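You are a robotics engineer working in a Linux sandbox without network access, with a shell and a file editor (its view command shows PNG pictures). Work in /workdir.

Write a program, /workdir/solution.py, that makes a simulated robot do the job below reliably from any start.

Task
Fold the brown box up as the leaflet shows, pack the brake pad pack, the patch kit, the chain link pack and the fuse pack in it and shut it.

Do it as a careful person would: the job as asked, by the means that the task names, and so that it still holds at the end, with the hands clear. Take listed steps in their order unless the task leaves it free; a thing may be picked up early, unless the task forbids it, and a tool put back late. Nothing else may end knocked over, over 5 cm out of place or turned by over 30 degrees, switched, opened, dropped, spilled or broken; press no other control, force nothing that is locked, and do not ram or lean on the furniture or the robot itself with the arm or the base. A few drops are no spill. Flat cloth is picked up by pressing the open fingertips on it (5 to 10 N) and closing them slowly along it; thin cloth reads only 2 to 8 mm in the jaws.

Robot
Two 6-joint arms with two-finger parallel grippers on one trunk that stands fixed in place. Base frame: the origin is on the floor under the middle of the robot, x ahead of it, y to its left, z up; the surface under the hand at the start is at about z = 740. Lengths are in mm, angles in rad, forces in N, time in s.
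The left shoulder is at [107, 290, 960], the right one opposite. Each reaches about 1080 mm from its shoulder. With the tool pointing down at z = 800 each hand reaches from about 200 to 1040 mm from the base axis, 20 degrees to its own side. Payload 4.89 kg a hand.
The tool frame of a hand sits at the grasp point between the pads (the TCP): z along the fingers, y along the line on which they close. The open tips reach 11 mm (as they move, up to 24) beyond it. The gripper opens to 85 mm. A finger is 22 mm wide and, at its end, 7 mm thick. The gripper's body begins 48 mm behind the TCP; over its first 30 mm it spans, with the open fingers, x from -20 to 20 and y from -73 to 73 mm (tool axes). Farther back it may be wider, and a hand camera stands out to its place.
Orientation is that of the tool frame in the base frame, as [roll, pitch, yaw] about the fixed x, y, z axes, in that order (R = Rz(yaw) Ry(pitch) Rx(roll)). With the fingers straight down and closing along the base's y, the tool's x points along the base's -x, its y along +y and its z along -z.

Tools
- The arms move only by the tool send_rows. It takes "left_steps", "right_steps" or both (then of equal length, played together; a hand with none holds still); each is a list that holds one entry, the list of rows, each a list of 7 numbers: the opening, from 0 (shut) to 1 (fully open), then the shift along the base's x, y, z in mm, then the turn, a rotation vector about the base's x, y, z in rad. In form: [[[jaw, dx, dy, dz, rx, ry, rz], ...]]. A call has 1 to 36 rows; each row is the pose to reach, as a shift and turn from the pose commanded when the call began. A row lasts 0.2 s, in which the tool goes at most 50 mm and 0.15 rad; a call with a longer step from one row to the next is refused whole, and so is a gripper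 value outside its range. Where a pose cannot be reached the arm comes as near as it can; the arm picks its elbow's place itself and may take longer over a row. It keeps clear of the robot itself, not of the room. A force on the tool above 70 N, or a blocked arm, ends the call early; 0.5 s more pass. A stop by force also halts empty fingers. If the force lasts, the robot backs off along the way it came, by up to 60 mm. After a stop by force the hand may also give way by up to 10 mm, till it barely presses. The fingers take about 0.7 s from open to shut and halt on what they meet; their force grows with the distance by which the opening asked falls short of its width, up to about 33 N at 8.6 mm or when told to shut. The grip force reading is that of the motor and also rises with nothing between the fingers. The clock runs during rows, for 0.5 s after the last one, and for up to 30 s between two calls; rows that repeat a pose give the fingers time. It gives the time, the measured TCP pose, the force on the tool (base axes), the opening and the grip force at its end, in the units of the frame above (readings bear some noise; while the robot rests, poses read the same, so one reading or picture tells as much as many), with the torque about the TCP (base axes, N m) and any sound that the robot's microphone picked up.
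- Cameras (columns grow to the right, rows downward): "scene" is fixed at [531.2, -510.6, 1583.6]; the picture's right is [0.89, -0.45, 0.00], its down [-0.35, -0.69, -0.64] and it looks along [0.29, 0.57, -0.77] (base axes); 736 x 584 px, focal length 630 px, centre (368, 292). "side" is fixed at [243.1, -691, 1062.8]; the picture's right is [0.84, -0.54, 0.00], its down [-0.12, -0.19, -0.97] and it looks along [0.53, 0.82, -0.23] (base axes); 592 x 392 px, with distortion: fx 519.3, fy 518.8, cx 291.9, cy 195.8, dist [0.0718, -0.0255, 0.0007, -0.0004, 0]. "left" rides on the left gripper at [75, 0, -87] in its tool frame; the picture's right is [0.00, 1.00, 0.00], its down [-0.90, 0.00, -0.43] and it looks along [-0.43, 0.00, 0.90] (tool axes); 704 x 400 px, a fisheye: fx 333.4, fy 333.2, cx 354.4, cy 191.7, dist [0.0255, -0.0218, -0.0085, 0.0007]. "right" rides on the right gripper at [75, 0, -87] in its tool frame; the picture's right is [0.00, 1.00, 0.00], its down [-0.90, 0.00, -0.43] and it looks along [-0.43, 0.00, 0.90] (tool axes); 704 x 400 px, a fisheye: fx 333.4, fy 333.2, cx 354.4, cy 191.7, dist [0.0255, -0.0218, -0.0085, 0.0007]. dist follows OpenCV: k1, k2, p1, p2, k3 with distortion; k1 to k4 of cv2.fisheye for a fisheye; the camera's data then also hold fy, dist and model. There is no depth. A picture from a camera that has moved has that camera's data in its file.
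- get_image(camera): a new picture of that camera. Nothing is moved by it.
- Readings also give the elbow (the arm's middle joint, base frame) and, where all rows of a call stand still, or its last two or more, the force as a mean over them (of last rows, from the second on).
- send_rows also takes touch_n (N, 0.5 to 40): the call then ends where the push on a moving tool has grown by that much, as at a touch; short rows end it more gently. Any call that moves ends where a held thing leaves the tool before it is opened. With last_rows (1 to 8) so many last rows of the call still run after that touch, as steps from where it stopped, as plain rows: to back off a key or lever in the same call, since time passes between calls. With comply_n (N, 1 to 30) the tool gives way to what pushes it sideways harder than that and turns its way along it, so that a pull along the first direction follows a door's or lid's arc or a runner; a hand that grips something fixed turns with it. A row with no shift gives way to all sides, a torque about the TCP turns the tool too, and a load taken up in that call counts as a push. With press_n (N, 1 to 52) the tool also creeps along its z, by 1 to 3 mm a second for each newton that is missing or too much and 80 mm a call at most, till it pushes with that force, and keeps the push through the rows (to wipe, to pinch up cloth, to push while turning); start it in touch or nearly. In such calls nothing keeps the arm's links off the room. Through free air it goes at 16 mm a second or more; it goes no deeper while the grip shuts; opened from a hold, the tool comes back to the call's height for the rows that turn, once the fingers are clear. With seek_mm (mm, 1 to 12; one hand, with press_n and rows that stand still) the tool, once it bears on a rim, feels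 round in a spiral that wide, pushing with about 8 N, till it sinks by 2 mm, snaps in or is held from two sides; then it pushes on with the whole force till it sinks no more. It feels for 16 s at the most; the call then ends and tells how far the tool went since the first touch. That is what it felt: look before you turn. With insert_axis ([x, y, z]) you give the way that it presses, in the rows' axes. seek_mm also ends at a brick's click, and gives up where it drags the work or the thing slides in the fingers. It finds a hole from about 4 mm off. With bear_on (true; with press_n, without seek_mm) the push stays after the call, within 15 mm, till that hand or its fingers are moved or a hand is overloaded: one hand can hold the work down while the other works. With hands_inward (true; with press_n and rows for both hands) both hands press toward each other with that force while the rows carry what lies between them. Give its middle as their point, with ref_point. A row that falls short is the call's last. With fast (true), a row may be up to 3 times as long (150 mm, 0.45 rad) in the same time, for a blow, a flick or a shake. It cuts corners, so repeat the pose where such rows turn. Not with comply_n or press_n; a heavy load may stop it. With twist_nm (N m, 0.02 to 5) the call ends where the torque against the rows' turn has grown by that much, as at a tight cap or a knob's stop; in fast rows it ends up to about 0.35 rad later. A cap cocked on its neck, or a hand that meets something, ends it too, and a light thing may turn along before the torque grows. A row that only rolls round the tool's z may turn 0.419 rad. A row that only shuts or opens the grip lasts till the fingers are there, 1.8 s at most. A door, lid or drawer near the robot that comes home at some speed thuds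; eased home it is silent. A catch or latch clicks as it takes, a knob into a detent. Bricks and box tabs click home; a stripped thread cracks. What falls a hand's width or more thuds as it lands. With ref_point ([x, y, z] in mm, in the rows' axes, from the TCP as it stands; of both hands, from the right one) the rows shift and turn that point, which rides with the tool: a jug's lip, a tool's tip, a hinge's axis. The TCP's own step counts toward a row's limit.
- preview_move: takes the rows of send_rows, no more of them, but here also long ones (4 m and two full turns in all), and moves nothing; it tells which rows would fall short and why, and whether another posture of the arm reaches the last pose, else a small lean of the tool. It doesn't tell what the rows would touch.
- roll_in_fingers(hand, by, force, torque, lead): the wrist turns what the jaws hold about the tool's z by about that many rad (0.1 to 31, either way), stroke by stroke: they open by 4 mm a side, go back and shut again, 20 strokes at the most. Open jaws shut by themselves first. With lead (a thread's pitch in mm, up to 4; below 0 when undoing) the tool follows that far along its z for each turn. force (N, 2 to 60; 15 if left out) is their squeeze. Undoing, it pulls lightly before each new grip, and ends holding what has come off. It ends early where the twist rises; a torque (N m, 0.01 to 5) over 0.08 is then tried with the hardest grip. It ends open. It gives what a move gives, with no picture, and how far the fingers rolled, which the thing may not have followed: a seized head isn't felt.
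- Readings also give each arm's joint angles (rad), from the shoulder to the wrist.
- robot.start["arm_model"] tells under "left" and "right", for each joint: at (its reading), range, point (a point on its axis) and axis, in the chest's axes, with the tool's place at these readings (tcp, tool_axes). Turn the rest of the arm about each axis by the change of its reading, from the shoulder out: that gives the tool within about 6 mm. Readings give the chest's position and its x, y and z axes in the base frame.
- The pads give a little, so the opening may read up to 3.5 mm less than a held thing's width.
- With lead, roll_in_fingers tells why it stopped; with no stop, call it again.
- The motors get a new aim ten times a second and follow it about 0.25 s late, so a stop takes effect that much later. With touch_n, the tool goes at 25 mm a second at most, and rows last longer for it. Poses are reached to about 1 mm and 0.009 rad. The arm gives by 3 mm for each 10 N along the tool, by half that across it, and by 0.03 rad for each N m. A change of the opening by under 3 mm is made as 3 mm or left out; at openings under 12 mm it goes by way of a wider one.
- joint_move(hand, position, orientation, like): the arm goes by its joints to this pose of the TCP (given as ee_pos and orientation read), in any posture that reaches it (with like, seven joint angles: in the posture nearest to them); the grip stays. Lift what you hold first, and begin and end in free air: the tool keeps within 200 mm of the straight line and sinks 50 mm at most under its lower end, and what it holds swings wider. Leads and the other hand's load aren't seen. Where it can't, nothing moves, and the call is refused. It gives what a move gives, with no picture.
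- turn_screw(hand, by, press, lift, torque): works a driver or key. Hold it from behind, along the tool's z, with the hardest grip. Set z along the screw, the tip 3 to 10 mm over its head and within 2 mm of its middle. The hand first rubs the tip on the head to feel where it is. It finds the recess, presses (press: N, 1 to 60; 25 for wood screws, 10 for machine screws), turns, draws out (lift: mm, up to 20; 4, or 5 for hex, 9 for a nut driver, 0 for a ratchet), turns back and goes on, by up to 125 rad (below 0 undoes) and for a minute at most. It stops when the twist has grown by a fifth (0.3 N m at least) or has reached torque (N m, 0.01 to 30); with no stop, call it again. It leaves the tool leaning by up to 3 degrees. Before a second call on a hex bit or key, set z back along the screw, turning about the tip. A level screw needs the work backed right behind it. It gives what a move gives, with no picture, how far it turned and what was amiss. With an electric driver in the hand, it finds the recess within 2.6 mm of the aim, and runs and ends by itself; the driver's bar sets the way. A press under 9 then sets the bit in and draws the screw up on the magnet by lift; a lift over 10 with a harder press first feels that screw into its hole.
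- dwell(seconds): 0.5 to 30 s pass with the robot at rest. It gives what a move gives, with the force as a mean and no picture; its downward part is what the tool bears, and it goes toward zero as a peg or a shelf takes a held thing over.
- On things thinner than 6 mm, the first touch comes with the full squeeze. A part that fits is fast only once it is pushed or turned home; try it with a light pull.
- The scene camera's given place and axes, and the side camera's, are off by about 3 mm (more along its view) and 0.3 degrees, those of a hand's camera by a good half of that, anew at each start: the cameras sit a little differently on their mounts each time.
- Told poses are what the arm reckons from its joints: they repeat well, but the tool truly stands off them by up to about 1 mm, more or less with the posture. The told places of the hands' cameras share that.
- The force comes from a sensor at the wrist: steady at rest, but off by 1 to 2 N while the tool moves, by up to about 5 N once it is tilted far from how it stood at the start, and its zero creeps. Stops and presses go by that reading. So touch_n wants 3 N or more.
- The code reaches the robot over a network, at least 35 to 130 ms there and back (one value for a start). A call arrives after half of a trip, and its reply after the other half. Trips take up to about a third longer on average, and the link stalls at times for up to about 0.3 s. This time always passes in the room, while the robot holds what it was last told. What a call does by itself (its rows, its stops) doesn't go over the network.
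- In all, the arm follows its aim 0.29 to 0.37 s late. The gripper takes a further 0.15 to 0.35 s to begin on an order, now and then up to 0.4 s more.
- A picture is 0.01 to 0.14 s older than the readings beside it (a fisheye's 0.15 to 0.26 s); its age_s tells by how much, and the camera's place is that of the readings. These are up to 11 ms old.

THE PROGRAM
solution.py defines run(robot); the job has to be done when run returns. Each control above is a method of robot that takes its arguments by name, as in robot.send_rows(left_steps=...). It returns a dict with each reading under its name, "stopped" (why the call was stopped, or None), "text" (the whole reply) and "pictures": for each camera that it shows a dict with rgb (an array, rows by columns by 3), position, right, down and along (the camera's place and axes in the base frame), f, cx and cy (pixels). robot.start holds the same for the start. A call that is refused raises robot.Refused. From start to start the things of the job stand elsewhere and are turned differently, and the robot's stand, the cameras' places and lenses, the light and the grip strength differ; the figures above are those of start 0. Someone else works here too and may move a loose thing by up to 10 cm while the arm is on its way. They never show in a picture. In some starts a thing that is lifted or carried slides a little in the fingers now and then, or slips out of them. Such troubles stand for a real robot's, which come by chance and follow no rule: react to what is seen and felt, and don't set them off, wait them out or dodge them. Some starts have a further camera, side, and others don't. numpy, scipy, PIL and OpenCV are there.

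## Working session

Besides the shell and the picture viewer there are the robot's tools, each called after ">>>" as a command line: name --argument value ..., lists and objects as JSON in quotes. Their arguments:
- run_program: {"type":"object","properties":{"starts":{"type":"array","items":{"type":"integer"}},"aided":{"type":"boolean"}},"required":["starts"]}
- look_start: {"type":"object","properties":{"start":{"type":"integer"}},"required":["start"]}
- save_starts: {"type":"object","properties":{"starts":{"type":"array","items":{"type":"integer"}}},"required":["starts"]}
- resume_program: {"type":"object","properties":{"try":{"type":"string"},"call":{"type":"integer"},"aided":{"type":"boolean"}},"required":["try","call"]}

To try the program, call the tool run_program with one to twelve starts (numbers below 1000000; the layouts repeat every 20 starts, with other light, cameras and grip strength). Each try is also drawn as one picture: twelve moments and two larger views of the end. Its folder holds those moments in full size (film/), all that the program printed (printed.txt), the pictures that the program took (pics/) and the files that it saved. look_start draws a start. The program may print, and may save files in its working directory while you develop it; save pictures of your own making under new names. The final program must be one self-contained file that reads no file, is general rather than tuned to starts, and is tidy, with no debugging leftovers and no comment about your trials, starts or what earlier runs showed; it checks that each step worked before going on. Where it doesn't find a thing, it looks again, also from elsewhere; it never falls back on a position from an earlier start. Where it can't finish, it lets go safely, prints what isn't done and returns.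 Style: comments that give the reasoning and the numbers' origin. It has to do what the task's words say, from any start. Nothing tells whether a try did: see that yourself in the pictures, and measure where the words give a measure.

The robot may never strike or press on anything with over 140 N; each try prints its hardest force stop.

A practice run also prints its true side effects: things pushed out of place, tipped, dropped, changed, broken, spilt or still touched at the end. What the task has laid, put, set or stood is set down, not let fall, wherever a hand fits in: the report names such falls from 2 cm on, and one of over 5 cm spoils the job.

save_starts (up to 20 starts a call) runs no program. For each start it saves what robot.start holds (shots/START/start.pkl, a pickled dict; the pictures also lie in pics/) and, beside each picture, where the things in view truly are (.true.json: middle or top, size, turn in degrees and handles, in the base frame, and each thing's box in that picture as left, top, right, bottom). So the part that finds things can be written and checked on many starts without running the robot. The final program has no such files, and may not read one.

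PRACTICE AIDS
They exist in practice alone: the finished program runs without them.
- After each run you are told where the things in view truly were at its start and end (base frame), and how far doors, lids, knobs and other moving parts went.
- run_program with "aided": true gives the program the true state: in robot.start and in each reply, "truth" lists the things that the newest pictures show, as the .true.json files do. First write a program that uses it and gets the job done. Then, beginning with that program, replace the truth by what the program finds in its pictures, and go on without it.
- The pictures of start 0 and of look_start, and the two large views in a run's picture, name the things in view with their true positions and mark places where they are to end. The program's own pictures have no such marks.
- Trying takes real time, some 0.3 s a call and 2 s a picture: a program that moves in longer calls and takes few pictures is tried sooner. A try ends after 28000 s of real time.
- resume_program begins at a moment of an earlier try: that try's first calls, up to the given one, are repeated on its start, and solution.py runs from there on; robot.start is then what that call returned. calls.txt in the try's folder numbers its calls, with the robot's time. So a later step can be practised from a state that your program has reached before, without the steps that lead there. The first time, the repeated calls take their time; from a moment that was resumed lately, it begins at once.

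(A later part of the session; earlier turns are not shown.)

```bash
cd /workdir && wc -l src/*.py && cat src/a_model.py src/b_vision.py
```

```text
  176 src/a_model.py
  309 src/b_vision.py
  138 src/c_motion.py
  158 src/d_plan.py
  677 src/e_job.py
 1458 total
"""Fold a mailer box up from its flat blank, pack four packs in it and shut it.

The blank is light and slides under 0.3 N, so one hand pins it to the table while the other folds.
The hand cameras measure the box anew after every pinning and check every fold.

Lengths are in mm, angles in degrees, forces in N. The box's frame has its origin on the table under
the middle of the box's floor: u points to the far side wall, v to the front wall (the left hand's
end, with the lid at the right hand's end) and z up.
"""
import math
import re
from collections import namedtuple

import cv2
import numpy as np
from scipy.optimize import least_squares
from scipy.spatial.transform import Rotation

UP = np.array([0.0, 0.0, 1.0])


class Trouble(Exception):
    """A step did not go as expected."""


def require(condition, complaint):
    if not condition:
        raise Trouble(complaint)


def turned(rotation_vector):
    """Rotation matrix for a rotation vector given in degrees."""
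    return cv2.Rodrigues(np.radians(np.asarray(rotation_vector, float)))[0]


def heading(angle):
    return np.array([math.cos(math.radians(angle)), math.sin(math.radians(angle))])


def wrapped(angle, period=360):
    return (angle + period / 2) % period - period / 2


def along_outline(corners, spacing):
    """Points about `spacing` apart round a closed outline, and the outline's direction at each."""
    points, directions = [], []
    for a, b in zip(corners, np.roll(corners, -1, axis=0)):
        length = np.linalg.norm(b - a)
        count = max(1, round(length / spacing))
        points += [a + (b - a) * (i + 0.5) / count for i in range(count)]
        directions += [(b - a) / length] * count
    return np.array(points), np.array(directions)


# ------------------------------------------------------------------------------------------------
# The things. Their sizes were measured on pictures of them.
# ------------------------------------------------------------------------------------------------

CARD = 3.0          # thickness; the creases lie at half of it
WALL_HEIGHT = 51.0
HALF_U, HALF_V = 96.5, 86.5     # the floor, from its middle to the creases

# A panel turns up about the crease through `hinge`; flat, it extends `length` from there along `out`.
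Panel = namedtuple('Panel', 'parent hinge out length outline')


def cut_blank():
    """The blank's panels, parents first, with their outlines as they lie flat."""
    panels = {}

    def add(name, parent, hinge, out, outline):
        hinge, out, outline = (np.array(x, float) for x in (hinge, out, outline))
        panels[name] = Panel(parent, hinge, out, ((outline - hinge) @ out).max(), outline)

    def mirrored(half):
        return half + [(-u, v) for u, v in reversed(half)]

    add('floor', None, (0, 0), (0, 1), mirrored([(HALF_U, -HALF_V), (HALF_U, HALF_V)]))
    add('front wall', 'floor', (0, HALF_V), (0, 1), mirrored([(HALF_U, HALF_V), (HALF_U, 136)]))
    add('wall top', 'front wall', (0, 136), (0, 1), mirrored([(93.5, 136), (93.5, 142)]))
    add('inner wall', 'wall top', (0, 142), (0, 1), mirrored([(93.5, 142), (90.5, 190)]))
    add('back wall', 'floor', (0, -HALF_V), (0, -1), mirrored([(HALF_U, -HALF_V), (HALF_U, -135.7)]))
    add('lid', 'back wall', (0, -135.7), (0, -1), mirrored([(92, -135.7), (92, -298.7)]))
    add('flap', 'lid', (0, -298.7), (0, -1), mirrored([(87, -298.7), (76, -339)]))
    for which, sign in (('near', -1), ('far', 1)):
        def sided(outline):
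            return [(sign * u, v) for u, v in outline]

        side = f'{which} side'
        add(side, 'floor', (sign * HALF_U, 0), (sign, 0),
            sided([(HALF_U, -83.3), (145.5, -83.3), (145.5, 83.3), (HALF_U, 83.3)]))
        add(f'{which} back ear', side, (sign * 121, -83.3), (0, -1),
            sided([(99.2, -83.3), (143.5, -83.3), (143.5, -122), (134, -138.7), (99.2, -138.7)]))
        add(f'{which} front ear', side, (sign * 121, 83.3), (0, 1),
            sided([(99.2, 83.3), (143.5, 83.3), (143.5, 123), (134, 142), (99.2, 142)]))
        add(f'{which} wing', 'lid', (sign * 92, -230), (sign, 0),
            sided([(92, -142), (104, -145.3), (115, -154), (133, -186), (133, -275.5), (92, -291.5)]))
    return panels


PANELS = cut_blank()
RIMS = {name: along_outline(panel.outline, 6) for name, panel in PANELS.items()}

# Length, width and height, and the colour as the least log ratios of one channel to another.
R, G, B = range(3)
PACKS = {
    'brake pad pack': ((66, 46, 20), {(R, G): 0.5, (R, B): 0.5}),
    'patch kit': ((72, 36, 21), {(G, R): 0.4, (G, B): 0.1}),
    'chain link pack': ((54, 38, 18), {(R, B): 0.75, (G, B): 0.65}),
    'fuse pack': ((56, 40, 19), {(B, R): 0.55, (B, G): 0.3}),
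}


class Frame:
    """A place on the table: an origin and a turn about the vertical."""

    def __init__(self, origin, yaw):
        self.origin, self.yaw = np.array(origin, float), yaw
        self.axes = turned(UP * yaw)

    def world(self, points):
        return np.asarray(points, float) @ self.axes.T + self.origin

    def local(self, points):
        return (np.asarray(points, float) - self.origin) @ self.axes


class Box(Frame):
    """Where the box lies and how far each crease is folded."""

    def __init__(self, origin, yaw, folds=()):
        super().__init__(origin, yaw)
        self.folds = {**dict.fromkeys(PANELS, 0.0), **dict(folds)}

    def folded(self, folds):
        return Box(self.origin, self.yaw, {**self.folds, **folds})

    def placements(self):
        """For each panel the turn and shift that take it from the flat blank into the base frame."""
        placed = {None: (self.axes, self.origin + UP * CARD / 2)}
        for name, panel in PANELS.items():
            axes, shift = placed[panel.parent]
            fold = turned(np.array([panel.out[1], -panel.out[0], 0]) * self.folds[name])
            hinge = np.append(panel.hinge, 0)
            placed[name] = (axes @ fold, shift + axes @ (hinge - fold @ hinge))
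        del placed[None]
        return placed

    def rims(self):
        """Points round all panels at mid thickness, with the rim's direction and the panel's normal."""
        parts = [(RIMS[name][0] @ axes[:, :2].T + shift, RIMS[name][1] @ axes[:, :2].T,
                  np.tile(axes[:, 2], (len(RIMS[name][0]), 1)))
                 for name, (axes, shift) in self.placements().items()]
        return [np.concatenate(part) for part in zip(*parts)]


BLOCK = np.array([(x, y, z) for z in (-0.5, 0.5) for x, y in ((-0.5, -0.5), (0.5, -0.5), (0.5, 0.5), (-0.5, 0.5))])

# A pack that has fallen and stands on edge, leans on a wall or lies on another.
Fallen = namedtuple('Fallen', 'centre axes size')


class Pack(Frame):
    """A pack that lies flat: the origin under its middle, `size` along its own axes."""

    def __init__(self, origin, yaw, size):
        super().__init__(origin, yaw)
        self.size = np.array(size, float)

    def corners(self):
        return self.world((BLOCK + UP / 2) * self.size)

    def gap_to(self, points):
        """How far the nearest of these points lies outside the pack, seen from above."""
        outside = np.abs(self.local(points)[:, :2]) - self.size[:2] / 2
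        return (np.linalg.norm(np.maximum(outside, 0), axis=1) + np.minimum(outside.max(axis=1), 0)).min()


# ------------------------------------------------------------------------------------------------
# Seeing
# ------------------------------------------------------------------------------------------------

DARK = 38               # below this brightness lie the black fingers and the lens's rim
MOUNT_SPREAD = np.array([2, 2, 3, 0.2, 0.2, 0.2])   # how far a hand camera may sit off its told place


def log_colour(picture):
    """The logarithm makes colour ratios independent of shadows; the 6 keeps black from being noise."""
    return np.log(cv2.GaussianBlur(picture['rgb'].astype(np.float32), (0, 0), 0.7) + 6)


def read(image, pixels, outside=0.0):
    """Sample an image at a 2-d array of pixel positions."""
    pixels = (pixels - 0.5).astype(np.float32)
    return cv2.remap(image, pixels[..., 0], pixels[..., 1], cv2.INTER_LINEAR, borderValue=outside)


class Camera:
    """What is learnt about one hand camera: its colour cast and how it sits on its mount."""

    def __init__(self, picture):
        # The commonest near-grey colour of a picture of the table is the table's own.
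        colour = log_colour(picture)
        lit = colour[colour.mean(axis=2) > math.log(1.5 * DARK)]
        warmth = lit[:, R] - lit[:, B]
        counts, bins = np.histogram(warmth, np.arange(-0.36, 0.25, 0.03))
        grey = np.median(lit[np.abs(warmth - bins[counts.argmax()] - 0.015) < 0.03], axis=0)
        self.cast = grey - grey.mean()
        self.mount = np.zeros(6)    # a shift and a turn, in the camera's own axes


class View:
    """One picture of a hand's fisheye camera."""

    def __init__(self, picture, camera):
        self.picture, self.camera = picture, camera
        self.position = np.array(picture['position'], float)
        self.axes = np.array([picture['right'], picture['down'], picture['along']], float)
        self.colour = log_colour(picture) - camera.cast
        self.light = self.colour.mean(axis=2)
        self.lit = (self.light > math.log(DARK + 6)).astype(np.float32)
        # In light and shadow alike the card has redness 0.18 and yellowness 0.28, the table 0 and 0, and the
        # floor 0.13 and 0.06. That makes this 1 on card and near 0 on both; the packs have far more colour.
        redness, yellowness = self.colour[..., R] - self.colour[..., G], self.colour[..., G] - self.colour[..., B]
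        self.card = (np.clip((yellowness - 0.3 * redness) / 0.23, 0, 1)
                     * (redness > -0.1) * (redness + yellowness < 0.96)).astype(np.float32)

    def project(self, points, mount=None):
        mount = self.camera.mount if mount is None else mount
        seen = ((points - self.position) @ self.axes.T - mount[:3]) @ turned(mount[3:])
        radius = np.hypot(seen[..., 0], seen[..., 1]) + 1e-9
        angle = np.arctan2(radius, seen[..., 2])
        # The lens's polynomial holds within the picture, which ends at 1.1 rad.
        bent = angle * np.polyval([*self.picture['dist'][::-1], 1], np.minimum(angle, 1.2) ** 2)
        return (seen[..., :2] * (bent / radius)[..., None] * (self.picture['f'], self.picture['fy'])
                + (self.picture['cx'], self.picture['cy']))

    def normals(self, points, directions):
        """In the picture, the unit vectors across lines that pass through the points."""
        across = (self.project(points + directions) - self.project(points))[:, ::-1] * (1, -1)
        return across / (np.linalg.norm(across, axis=1, keepdims=True) + 1e-9)

    def on_level(self, pixels, z):
        """The points at height z that these pixels show (the lens taken as ideal: a first guess)."""
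        bent = (np.asarray(pixels, float) - (self.picture['cx'], self.picture['cy'])) / self.picture['f']
        angle = np.linalg.norm(bent, axis=-1, keepdims=True) + 1e-9
        rays = np.concatenate([bent / angle * np.sin(angle), np.cos(angle)], axis=-1) @ self.axes
        return self.position + rays * (z - self.position[2]) / np.minimum(rays[..., 2:], -0.1)

    def silhouette(self, box):
        mask = np.zeros(self.card.shape, np.float32)
        for name, (axes, shift) in box.placements().items():
            outline = self.project(RIMS[name][0] @ axes[:, :2].T + shift) - 0.5
            cv2.fillPoly(mask, [np.round(outline * 8).astype(np.int32)], 1, shift=3)
        # The closing covers the slits between the panels.
        return cv2.morphologyEx(mask, cv2.MORPH_CLOSE, np.ones((5, 5), np.uint8))


def table_grid(centre, half_size, cell):
    """Points on the level of `centre`, x along the first index and y along the second."""
    offsets = np.arange(-half_size, half_size + cell / 2, cell)
    x, y = np.meshgrid(offsets, offsets, indexing='ij')
    return np.stack([x, y, 0 * x], axis=-1) + centre


def spot_box(views, guess, shift, turn):
    """Coarse search within `shift` and `turn` of a guess: card inside the outline, none round it."""
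    cell, size = 5, 400     # the blank reaches 350 from the box's origin
    turns = np.arange(-turn, turn + 1, 3)
    scores = 0
    for view in views:
        pixels = view.project(table_grid(guess.origin, size + shift, cell))
        seen = read((view.card - 0.5) * view.lit, pixels)
        # The box as it would cover the table from this camera.
        shape = np.zeros((2 * size // cell + 1,) * 2, np.float32)
        for name, (axes, offset) in guess.placements().items():
            corners = PANELS[name].outline @ axes[:, :2].T + offset - view.position
            corners *= (guess.origin[2] - view.position[2]) / np.minimum(corners[:, 2:], -20)
            cells = (corners + view.position - guess.origin + size)[:, 1::-1] / cell
            cv2.fillPoly(shape, [np.round(cells * 8).astype(np.int32)], 1, shift=3)
        template = 3 * shape - 2 * cv2.dilate(shape, np.ones((9, 9), np.uint8))
        middle = (size / cell, size / cell)
        scores = scores + np.array([cv2.matchTemplate(
            seen, cv2.warpAffine(template, cv2.getRotationMatrix2D(middle, float(angle), 1), shape.shape),
            cv2.TM_CCORR) for angle in turns])
    k, i, j = np.unravel_index(scores.argmax(), scores.shape)
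    return Box(guess.origin + (i * cell - shift, j * cell - shift, 0), wrapped(guess.yaw + turns[k]), guess.folds)


# The rim points `index` on the panel faces `face` were seen at `pixels`, with these outward normals.
Marks = namedtuple('Marks', 'index face pixels normals expected')


def find_marks(view, box, search):
    """Where the card gives way to the table, within `search` pixels of the box's expected outline."""
    points, directions, faces = box.rims()
    pixels, normals = view.project(points), view.normals(points, directions)
    probes = pixels[:, None] + normals[:, None] * np.array([-3, 3, -7, 7])[:, None]
    covered = read(view.silhouette(box), probes, outside=0.5)
    outward = np.where(covered[:, 0] > covered[:, 1], 1, -1)
    on_outline = ((np.abs(covered[:, 0] - covered[:, 1]) > 0.9) & (covered[:, 2:].min(axis=1) == 0)
                  & (read(view.lit, probes).min(axis=1) > 0.5))
    index = np.flatnonzero(on_outline)
    if not len(index):
        return Marks(index, np.zeros(0), np.zeros((0, 2)), np.zeros((0, 2)), 0)
    normals = normals[index] * outward[index, None]
    # Of the card's two faces, the outline follows the one that lies farther out in the picture.
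    half = (view.project(points[index] + faces[index] * CARD / 2) - pixels[index])
    face = np.sign((half * normals).sum(axis=1))
    pixels = pixels[index] + half * face[:, None]

    offsets = np.arange(-search - 3, search + 3.1, 0.5)
    line = pixels[:, None] + normals[:, None] * offsets[:, None]
    card, lit = read(view.card, line, outside=0.5), read(view.lit, line)
    # A crossing of the half level counts if there is card 3 px inside it and bare table 3 px outside.
    before, after = card[:, 6:-7], card[:, 7:-6]
    crossing = ((before >= 0.5) & (after < 0.5) & (card[:, :-13] > 0.7) & (card[:, 13:] < 0.3)
                & (lit[:, 13:] > 0.9))
    found = offsets[6:-7] + 0.5 * (before - 0.5) / np.maximum(before - after, 1e-6)
    nearest = np.where(crossing, np.abs(found), np.inf).argmin(axis=1)
    rows = np.flatnonzero(crossing.any(axis=1))
    pixels = pixels[rows] + normals[rows] * found[rows, nearest[rows], None]
    return Marks(index[rows], face[rows], pixels, normals[rows], len(index))


# `spread` is the uncertainty of the box's place, `share` the part of the outline found where expected.
Fit = namedtuple('Fit', 'box mounts matched share spread')


def fit_box(views, guess, loose, level=False, cameras=()):
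    """Fit the box's outline to the pictures.

    loose: the folds to fit, each with how far it may be off the guess.
    level: also fit the table's height.
    cameras: also fit how these sit on their mounts.
    """
    spreads = np.concatenate([[50, 50, 30 if level else 1e-3, 20], list(loose.values()),
                              *[MOUNT_SPREAD] * len(cameras)])

    def unpack(scaled):
        x = scaled * spreads
        folds = {name: guess.folds[name] + change for name, change in zip(loose, x[4:])}
        mounts = dict(zip(cameras, x[4 + len(loose):].reshape(-1, 6)))
        return Box(guess.origin + x[:3], guess.yaw + x[3], {**guess.folds, **folds}), mounts

    def misses(scaled):
        box, mounts = unpack(scaled)
        points, _, faces = box.rims()
        return np.concatenate([
            ((view.project(points[m.index] + faces[m.index] * m.face[:, None] * CARD / 2,
                           mounts.get(view.camera)) - m.pixels) * m.normals).sum(axis=1)
            for view, m in zip(views, marks)])

    scaled = np.zeros(len(spreads))
    for search in (14, 8, 4, 3):
        marks = [find_marks(view, unpack(scaled)[0], search) for view in views]
        miss = misses(scaled)
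        slopes = np.array([(misses(scaled + 1e-4 * unit) - miss) / 1e-4 for unit in np.eye(len(scaled))]).T
        change = np.zeros(len(scaled))
        for _ in range(6):
            # Cauchy weights mute stray marks. Neighbouring marks share their errors, so four count as one.
            weights = 0.25 / (1 + ((miss + slopes @ change) / (search / 4)) ** 2)
            information = slopes.T @ (slopes * weights[:, None]) + np.eye(len(scaled))
            change = -np.linalg.solve(information, slopes.T @ (weights * miss) + scaled)
        scaled = scaled + change
    matched = int((np.abs(misses(scaled)) < 1.5).sum())
    x, y, _, yaw = np.sqrt(np.diag(np.linalg.inv(information)))[:4] * spreads[:4]
    return Fit(*unpack(scaled), matched, matched / max(1, sum(m.expected for m in marks)),
               max(x, y, math.radians(yaw) * HALF_U))


def pack_patches(view, name, level):
    """The patches of a pack's colour and roughly its size: where each lies at that level, and its rim's pixels."""
    (length, width, height), ratios = PACKS[name]
    mask = np.all([view.colour[..., a] - view.colour[..., b] > least for (a, b), least in ratios.items()], axis=0)
    # The print cuts a pack's colour into pieces, which the closing joins again; specks go first.
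    mask = cv2.morphologyEx(cv2.medianBlur(mask.astype(np.uint8), 3), cv2.MORPH_CLOSE, np.ones((7, 7), np.uint8))
    for contour in cv2.findContours(mask, cv2.RETR_EXTERNAL, cv2.CHAIN_APPROX_SIMPLE)[0]:
        hull = cv2.convexHull(contour)
        middle = view.on_level(hull[:, 0].mean(axis=0), level + height / 2)
        area = cv2.contourArea(hull) * (np.linalg.norm(middle - view.position) / view.picture['f']) ** 2
        if 0.25 < area / (length * width) < 3:
            rim = hull[:, 0] + 0.5
            yield middle, np.concatenate([np.linspace(a, b, 1 + int(np.linalg.norm(b - a) / 3), endpoint=False)
                                          for a, b in zip(rim, np.roll(rim, -1, axis=0))])


def beyond_outline(view, corners, rim):
    """How far (px) each rim pixel lies outside the outline of the block with these corners."""
    corners = view.project(corners)
    corners = corners[cv2.convexHull(corners.astype(np.float32), returnPoints=False)[:, 0]]
    normals = (np.roll(corners, -1, axis=0) - corners)[:, ::-1] * (1, -1)
    normals /= np.linalg.norm(normals, axis=1, keepdims=True) + 1e-9
    return (rim @ normals.T - (corners * normals).sum(axis=1)).max(axis=1)


def fit_block(misses, starts):
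    """The best fit from any of these starts, and its mean miss. The blur may take up to 2 px off a patch."""
    free = [np.inf] * len(starts[0])
    fits = [least_squares(lambda x: misses(x[:-1]) + x[-1], (*start, 1), loss='soft_l1', max_nfev=30,
                          bounds=(-np.array(free + [1]), free + [2])) for start in starts]
    best = min(fits, key=lambda fit: fit.cost)
    return best.x[:-1], np.abs(best.fun).mean()


def find_pack(view, name, level, plausible):
    """The pack lying flat at that level, and how badly (px) it fits the picture; (None, inf) if it is unseen.

    plausible: tells for a place whether the pack may be there, as other things share its colour.
    """
    def pack(x):
        return Pack((x[0], x[1], level), x[2], PACKS[name][0])

    best = None, math.inf
    for middle, rim in pack_patches(view, name, level):
        if plausible(middle):
            x, error = fit_block(lambda x: beyond_outline(view, pack(x).corners(), rim),
                                 [(*middle[:2], yaw) for yaw in (0, 45, 90, 135)])
            if error < best[1]:
                best = pack(x), error
    return best


def find_fallen_pack(views, name, near):
    """The pack in any attitude, which takes views from several places; (None, inf) if it is unseen."""
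    def pack(x):
        return Fallen(x[:3], turned(UP * x[3]) @ turned((0, x[4], 0)) @ turned((x[5], 0, 0)), np.array(PACKS[name][0]))

    def misses(x):
        centre, axes, size = pack(x)
        return np.concatenate([beyond_outline(view, centre + (BLOCK * size) @ axes.T, rim) for view, rim in rims])

    rims = [(view, rim) for view in views for middle, rim in pack_patches(view, name, near[2])
            if math.dist(middle[:2], near[:2]) < 50]
    if len(rims) < 2:
        return None, math.inf
    x, error = fit_block(misses, [(*near + 25 * UP, yaw, pitch, roll) for yaw in (0, 45, 90, 135)
                                  for pitch in (-35, 35) for roll in (0, 60, 120)])
    return pack(x), error


def find_table_edge(views, axis, positions, span, level):
    """Which of `positions` on this base axis has the longest straight drop in brightness over `span`.

    The positions run outward. Beyond the table's front edge lies the dark floor, beyond its left edge
    the shaded gap to the wall. Shadows and things make only short or slanting steps.
    """
    outward, across = np.meshgrid(positions, span, indexing='ij')
    grid = np.stack([outward, across][::1 if axis == 0 else -1] + [0 * across + level], axis=-1)
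    drops = []
    for view in views:
        pixels = view.project(grid)
        light, card = read(view.light, pixels, outside=np.nan), read(view.card, pixels)
        on_table = (read(view.lit, pixels) > 0.9) & (card < 0.4)
        drops.append(np.where(on_table[:-4], np.nan_to_num(np.clip(light[:-4] - light[4:], -0.12, 0.12)), 0))
    score = np.hstack(drops).mean(axis=1)
    return positions[score.argmax() + 2], score.max()


def score_folds(view, candidates, crease):
    """How well each of these boxes, which differ in the angle of one panel's crease, agrees with the picture.

    Two things count alike: card must show wherever a panel covers the table, and the brightness must
    change along the panels' cut edges, which also tells where they stand before other card.
    """
    names = ['lid', 'flap'] if crease == 'back wall' else [crease]   # the back wall hides under the lid
    covers = np.array([view.silhouette(box) > 0 for box in candidates])
    disputed = covers.any(axis=0) & ~covers.all(axis=0)
    evidence = ((view.card - 0.5) * view.lit)[disputed]
    scores = covers[:, disputed] @ evidence / max(disputed.sum(), 1500)
    # The dark cut edge itself is thin; only wide dark areas are fingers.
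    fingers = cv2.dilate(cv2.morphologyEx(1 - view.lit, cv2.MORPH_OPEN, np.ones((9, 9))), np.ones((9, 9)))
    for number, box in enumerate(candidates):
        placed, contrasts = box.placements(), []
        for name in names:
            (axes, shift), (points, directions), panel = placed[name], RIMS[name], PANELS[name]
            cut = (points - panel.hinge) @ panel.out > 1
            points, directions = points[cut] @ axes[:, :2].T + shift, directions[cut] @ axes[:, :2].T
            pixels, normals = view.project(points), view.normals(points, directions)
            line = pixels[:, None] + normals[:, None] * np.array([-4, -1.5, 0, 1.5, 4])[:, None]
            # An edge with no card on either side is a shadow's.
            contrast = np.minimum(np.ptp(read(view.light, line), axis=1) / 0.4, 1) * read(view.card, line).max(axis=1)
            contrasts += [np.where(read(fingers, line, outside=1).max(axis=1) > 0, 0.3, contrast)]
        scores[number] += np.concatenate(contrasts).mean()
    return scores
```

```bash
cd /workdir && cat src/c_motion.py src/d_plan.py
```

```text
# ------------------------------------------------------------------------------------------------
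# Moving
# ------------------------------------------------------------------------------------------------

LEFT, RIGHT = 'left', 'right'
OTHER = {LEFT: RIGHT, RIGHT: LEFT}
OPEN = 85.0
FINGER_HALF_WIDTH = 11.0

# The TCP's place, the tool's axes as columns, and the opening.
Pose = namedtuple('Pose', 'position axes opening')


def tip_length(opening):
    """How far the fingertips reach beyond the TCP: their 57.5 mm links swing it from 11 (open) to 24."""
    return 11 + math.sqrt(57.5 ** 2 - (37 - (85.4 - opening) / 2) ** 2) - 44


def tool_axes(camera, lean=(0, 0)):
    """A tool that points down with its camera toward the heading `camera`, then leans its body along x and y."""
    x = np.append(heading(camera), 0)
    return turned((-lean[1], lean[0], 0)) @ np.column_stack([x, np.cross(-UP, x), -UP])


def tip_pose(frame, point, axes, opening=0.0, offset=(0, 0)):
    """The pose that puts the fingertips' middle (or the point `offset` from it, in tool axes) at `point`."""
    axes = frame.axes @ axes
    return Pose(frame.world(point) - axes @ (*offset, tip_length(opening)), axes, opening)


def raised(pose, height):
    return pose._replace(position=pose.position + UP * height)


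def carried(pose, start, end):
    """Where a pose gets to if it goes along with a frame."""
    return Pose(end.world(start.local(pose.position)), end.axes @ start.axes.T @ pose.axes, pose.opening)


def rotation_between(a, b):
    return Rotation.from_matrix(b @ a.T).as_rotvec()


class Arms:
    """Moves the hands along absolute poses."""

    def __init__(self, robot):
        self.robot, self.reply, self.clicks = robot, robot.start, 0
        self.shoulder = {hand: np.array(robot.start['arm_model'][hand]['point'][0][:2]) for hand in OTHER}
        self.aim = {hand: self.measured(hand) for hand in OTHER}

    def measured(self, hand):
        return Pose(np.array(self.reply[f'{hand}_ee_pos'], float),
                    Rotation.from_euler('xyz', self.reply[f'{hand}_orientation']).as_matrix(),
                    float(np.clip(self.reply[f'{hand}_opening'], 0, OPEN)))

    def tip(self, hand, offset=(0, 0)):
        pose = self.measured(hand)
        return pose.position + pose.axes @ (*offset, tip_length(pose.opening))

    def force(self, hand):
        return np.array(self.reply[f'{hand}_force'], float)

    def settle(self, hand):
        """Count the next rows from where the hand truly is, which takes out the arm's standing error."""
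        self.aim[hand] = self.measured(hand)._replace(opening=self.aim[hand].opening)

    def wait(self, seconds):
        self.reply = self.robot.dwell(seconds=seconds)

    def send(self, rows, **options):
        """One call with a list of poses for each hand that moves; returns why it was stopped, if it was."""
        self.reply = self.robot.send_rows(**options, **{f'{hand}_steps': [[
            [float(x) for x in (min(1, pose.opening / OPEN), *(pose.position - self.aim[hand].position),
                                *rotation_between(self.aim[hand].axes, pose.axes))]
            for pose in poses]] for hand, poses in rows.items()})
        self.clicks += self.reply['text'].count('click')
        for hand, poses in rows.items():
            self.aim[hand] = poses[-1]
            if self.reply['stopped'] or 'press_n' in options:
                self.settle(hand)
        return self.reply['stopped']

    def move(self, hand, poses, step=40, turn=0.13, **options):
        """Go through `poses` by rows of at most `step` mm and `turn` rad; True if a touch ended it."""
        rows, last = [], self.aim[hand]
        for pose in poses:
            shift, swing = pose.position - last.position, rotation_between(last.axes, pose.axes)
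            count = max(1, math.ceil(max(np.linalg.norm(shift) / step, np.linalg.norm(swing) / turn)))
            rows += [Pose(last.position + shift * i / count, turned(np.degrees(swing) * i / count) @ last.axes,
                          pose.opening) for i in range(1, count + 1)]
            last = pose
        for start in range(0, len(rows), 36):
            batch = rows[start:start + 36]
            stopped = self.send({hand: batch}, **options)
            if not stopped:
                continue
            if 'left the tool' in stopped:
                # Card that slides off a finger ends a call as a lost load does: the rest is still to do.
                # Whoever carries something checks the opening afterwards.
                row = re.search(r'row (\d+)', stopped)
                rest = rows[start + min(int(row.group(1)) if row else 1, len(batch) - 1):]
                return len(rest) < len(rows) and self.move(hand, rest, step, turn, **options)
            require('touch_n' in options and 'as was asked' in stopped, f'the {hand} hand was stopped: {stopped}')
            return True
        return False

    def stay(self, hand, rows, opening=None, **options):
        """Keep the pose for some rows, for the fingers to open or shut or for a press to build up."""
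        aim = self.aim[hand]
        self.move(hand, [aim if opening is None else aim._replace(opening=opening)] * rows, **options)

    def rise(self, hand, height):
        """Go straight up, at least far enough to undo a press, which leaves the aim up to 8 mm too deep."""
        self.move(hand, [raised(self.aim[hand], max(20, height - self.tip(hand)[2]))])
        self.settle(hand)

    def travel(self, hand, goal, height):
        """Go to `goal` with the fingertips at `height` or above on the way."""
        def lifted(pose):
            return raised(pose, max(0, height - (pose.position + pose.axes[:, 2] * tip_length(pose.opening))[2]))

        def bearing(pose):
            """The camera's heading, counted from the way to the shoulder; the wrist ends 175 from there."""
            home = self.shoulder[hand] - pose.position[:2]
            return wrapped(math.degrees(math.atan2(*pose.axes[1::-1, 0]) - math.atan2(*home[::-1])))

        start, end = lifted(self.aim[hand]), lifted(goal)
        way = [start, end, goal]
        if abs(bearing(start) - bearing(end)) > 150:
            middle = (start.position + end.position) / 2
            home = math.degrees(math.atan2(*(self.shoulder[hand] - middle[:2])[::-1]))
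            way.insert(1, Pose(middle, tool_axes(home + (bearing(start) + bearing(end)) / 2), goal.opening))
        self.move(hand, way + [goal])
        require(np.linalg.norm(self.measured(hand).position - goal.position) < 6, f'the {hand} hand fell short')
        self.settle(hand)


# ------------------------------------------------------------------------------------------------
# Planning
# ------------------------------------------------------------------------------------------------

TABLE = Frame((0, 0, 740), 0)   # the table's height until a fingertip has felt it
WRIST = 242.0                   # from the TCP back to the wrist's middle (arm model)
REACH = 885.0                   # of the wrist from the shoulder's axis; the stretched arm has 919


def wall_gap(wrist, shoulder, wall):
    """Room between the left forearm and the wall on its left, for these wrist places (x, y).

    By the arm model the forearm's end lies 127 mm left of the wrist and 100 mm back along the arm,
    and its housing adds 65 mm.
    """
    offset = wrist - shoulder
    slant = np.arctan2(offset[..., 1], offset[..., 0]) + np.arcsin(127 / np.maximum(np.linalg.norm(offset, axis=-1), 127))
    return wall - (wrist[..., 1] + 127 * np.cos(slant) - 100 * np.sin(slant) + 65)


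def choose_place(box, packs, shoulder, front_edge, wall):
    """The nearby place for the flat blank where all the work is in reach and has room."""
    shift_x, shift_y, yaw = (a.ravel() for a in np.meshgrid(
        np.arange(-240, 41, 10), np.arange(-80, 121, 10), box.yaw + np.arange(-40, 41, 4)))
    origin = box.origin[:2] + np.column_stack([shift_x, shift_y])
    cos, sin = np.cos(np.radians(yaw)), np.sin(np.radians(yaw))
    axes = np.moveaxis(np.array([[cos, -sin], [sin, cos]]), -1, 0)

    def placed(points):
        return origin[:, None] + np.array(points) @ axes.transpose(0, 2, 1)

    def excess(values):
        return np.maximum(values, 0).max(axis=1)

    # Where the wrists stand farthest out, in the box's frame.
    wrists = {LEFT: placed([(165, 15), (135, 125), (45, -130), (0, 300)]), RIGHT: placed([(135, -125), (152, -230), (62, 20)])}
    cost = sum(10 * excess(np.linalg.norm(wrists[hand] - shoulder[hand], axis=-1) - REACH) for hand in wrists)
    cost += 10 * excess(25 - wall_gap(wrists[LEFT], shoulder[LEFT], wall))
    # The floor and the lid are pressed on, so they must lie on the table; the panels round them may overhang.
    cost += 10 * excess(front_edge + 25 - placed([(-HALF_U, 136), (-HALF_U, -310)])[..., 0])
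    # Only the strip that the blank covers now is known to be free. The leaflet may stand right behind
    # it and the fingers work up to 30 mm beyond the far edge, so that edge should come 45 mm nearer.
    far = (placed([(145, 135), (145, -125), (133, -275)]) - box.origin[:2]) @ box.axes[:2, 0] - (145, 145, 133)
    cost += 10 * excess(far) + excess(far + 45)
    cost += 2 * excess((box.origin[:2] - placed([(0, -339)])) @ box.axes[:2, 1] - 339)
    # The packs stay clear of the blank and of the finger that lifts its front end.
    for pack in packs:
        rim = (along_outline(pack.corners()[:4, :2], 15)[0] - origin[:, None]) @ axes
        for half_width, end in ((146, 142), (94, 193), (15, 222)):
            cost += 5 * excess(12 - np.maximum(np.abs(rim[..., 0]) - half_width, rim[..., 1] - end))
    # The arms have most room between them when the box's near side faces the robot.
    cost += 1.5 * np.abs(yaw - 5) + 0.1 * np.hypot(shift_x, shift_y)
    best = cost.argmin()
    return Frame((*origin[best], box.origin[2]), yaw[best])


# The hand's axes in the pack's frame, the width between the pads, and how awkward that grip is.
Grip = namedtuple('Grip', 'axes width direct cost')
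GRIP_PLAY = 6       # between each open pad and the pack
GRIP_HEIGHT = 7     # of the fingertips over the pack's underside


def finger_gap(pack, camera, opening, obstacles):
    """Room between the fingers (13.5 mm thick) round this pack and the nearest obstacle."""
    footprint = [(x, side * (opening / 2 + y), 0) for x in (-12, 0, 12) for y in (0, 13.5) for side in (-1, 1)]
    points = pack.world(np.array(footprint) @ turned(UP * camera).T)
    return min([other.gap_to(points) for other in obstacles], default=math.inf)


def choose_grip(pack, obstacles, shoulder, wall, cameras=(0, 90, 180, 270)):
    """The best grip for the left hand. It is direct if the pack can go into the box as it is held.

    Near the wall or far out the hand leans, always about the line on which it closes so that the pads
    stay flat on the pack, and away from its camera so that this stays clear of the table.
    """
    home = math.degrees(math.atan2(*(shoulder - pack.origin[:2])[::-1]))
    grips = []
    for camera in cameras:
        across_length = camera % 180 != 0
        width = pack.size[0 if across_length else 1]
        bearing = abs(wrapped(pack.yaw + camera - home))
        crowding = max(0, 2 - finger_gap(pack, camera, width + 2 * GRIP_PLAY, obstacles))
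        for lean in range(0, 41, 5):
            axes = tool_axes(camera, -lean * heading(camera))
            wrist = pack.world(-axes[:, 2] * (WRIST + tip_length(width)))[:2]
            misfit = max(0, np.linalg.norm(wrist - shoulder) - REACH - 15, 20 - wall_gap(wrist, shoulder, wall))
            direct = not across_length and lean == 0
            if bearing < 168:
                grips.append(Grip(axes, width, direct,
                                  20 * (misfit + crowding) + 30 * (not direct) + lean + bearing / 10 + width / 10))
    return min(grips, key=lambda grip: grip.cost)


def choose_rescue(fallen, obstacles, table):
    """Where upright fingers get most of a fallen pack between them.

    Returns a stand-in for the pack with its origin at the fingertips and its y axis along their closing line,
    the opening that clears the pack, and the turn about that line which would lay the pack flat.
    """
    grid = np.stack(np.meshgrid(*[np.linspace(-0.4, 0.4, 9)] * 3), axis=-1).reshape(-1, 3)
    options = []
    for side, closing in enumerate(fallen.axes.T):
        frame = Frame(fallen.centre, math.degrees(math.atan2(-closing[0], closing[1])))
        axes = frame.axes.T @ fallen.axes
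        inside = (grid * fallen.size) @ axes.T
        opening = min(OPEN, np.abs(axes[1]) @ fallen.size + 2 * GRIP_PLAY - 3)
        slant = math.degrees(math.asin(min(1, abs(closing[2]))))
        roll = -wrapped(math.degrees(math.atan2(axes[0, 2], axes[2, 2])), 180) * (side != 2)
        for shift in range(-24, 25, 4):
            stand_in = Pack(frame.world((shift, 0, 0)), frame.yaw, (fallen.size[0], *[fallen.size[side]] * 2))
            # The fingertips stop over whatever is under them.
            stand_in.origin[2] = max([table + GRIP_HEIGHT, fallen.centre[2] - 12] + [
                other.origin[2] + other.size[2] + 3 for other in obstacles if finger_gap(stand_in, 0, opening, [other]) < 1])
            held = np.mean((np.abs(inside[:, 0] - shift) < FINGER_HALF_WIDTH)
                           & (inside[:, 2] + fallen.centre[2] > stand_in.origin[2]))
            # Held by its broad faces it cannot be laid flat at once.
            cost = slant + 25 * (side == 2) + abs(shift) / 2 - 300 * min(held, 0.2)
            options.append((cost, stand_in, opening, roll))
    return min(options, key=lambda option: option[0])[1:]


# Two rows 67 mm apart leave room for a finger between the packs and at each wall.
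SLOTS = dict(zip(PACKS, ((-38, -30), (38, 37), (-38, 37), (38, -30))))
USABLE = np.array([(-85, -76), (85, 68)])   # of the floor, clear of the lid's wings and flap


def box_walls(box):
    """The four walls, as obstacles for the fingers."""
    return [Pack(box.world((u, v, 0)), box.yaw, (*size, WALL_HEIGHT)) for u, v, size in (
        (-HALF_U, 0, (3, 176)), (HALF_U, 0, (3, 176)), (0, 83.5, (196, 9)), (0, -84.5, (196, 7)))]


def choose_spot(name, box, others, inside):
    """A free spot for a pack: as near as may be to its slot, or else on the table before the front wall."""
    size = PACKS[name][0]
    if inside:
        wish, floor, turns = SLOTS[name], CARD, (0, 90)
        us, vs = np.arange(-62, 63, 4), np.arange(-54, 50, 4)
    else:
        wish, floor, turns = (0, 165), 0, (90, 0)
        us, vs = np.arange(-70, 71, 10), np.arange(155, 226, 10)
    spots = sorted([(*wish, turns[0])] + [(u, v, turn) for u in us for v in vs for turn in turns],
                   key=lambda spot: math.dist(spot[:2], wish) + 20 * (spot[2] != turns[0]))
    for u, v, turn in spots:
        spot = Pack(box.world((u, v, floor)), box.yaw + turn, size)
        rim = along_outline(spot.corners()[:4], 10)[0]
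        if (all(other.gap_to(rim) > (5 if inside else 25) for other in others)
                and finger_gap(spot, 0, size[1] + 5, others + box_walls(box)) > 2
                and (not inside or lies_within(spot, box, 4))):
            return spot
    raise Trouble(f'there is no free spot for the {name}')


def lies_within(pack, box, margin=0):
    corners = box.local(pack.corners())[:, :2]
    return bool((corners > USABLE[0] + margin).all() and (corners < USABLE[1] - margin).all())
```

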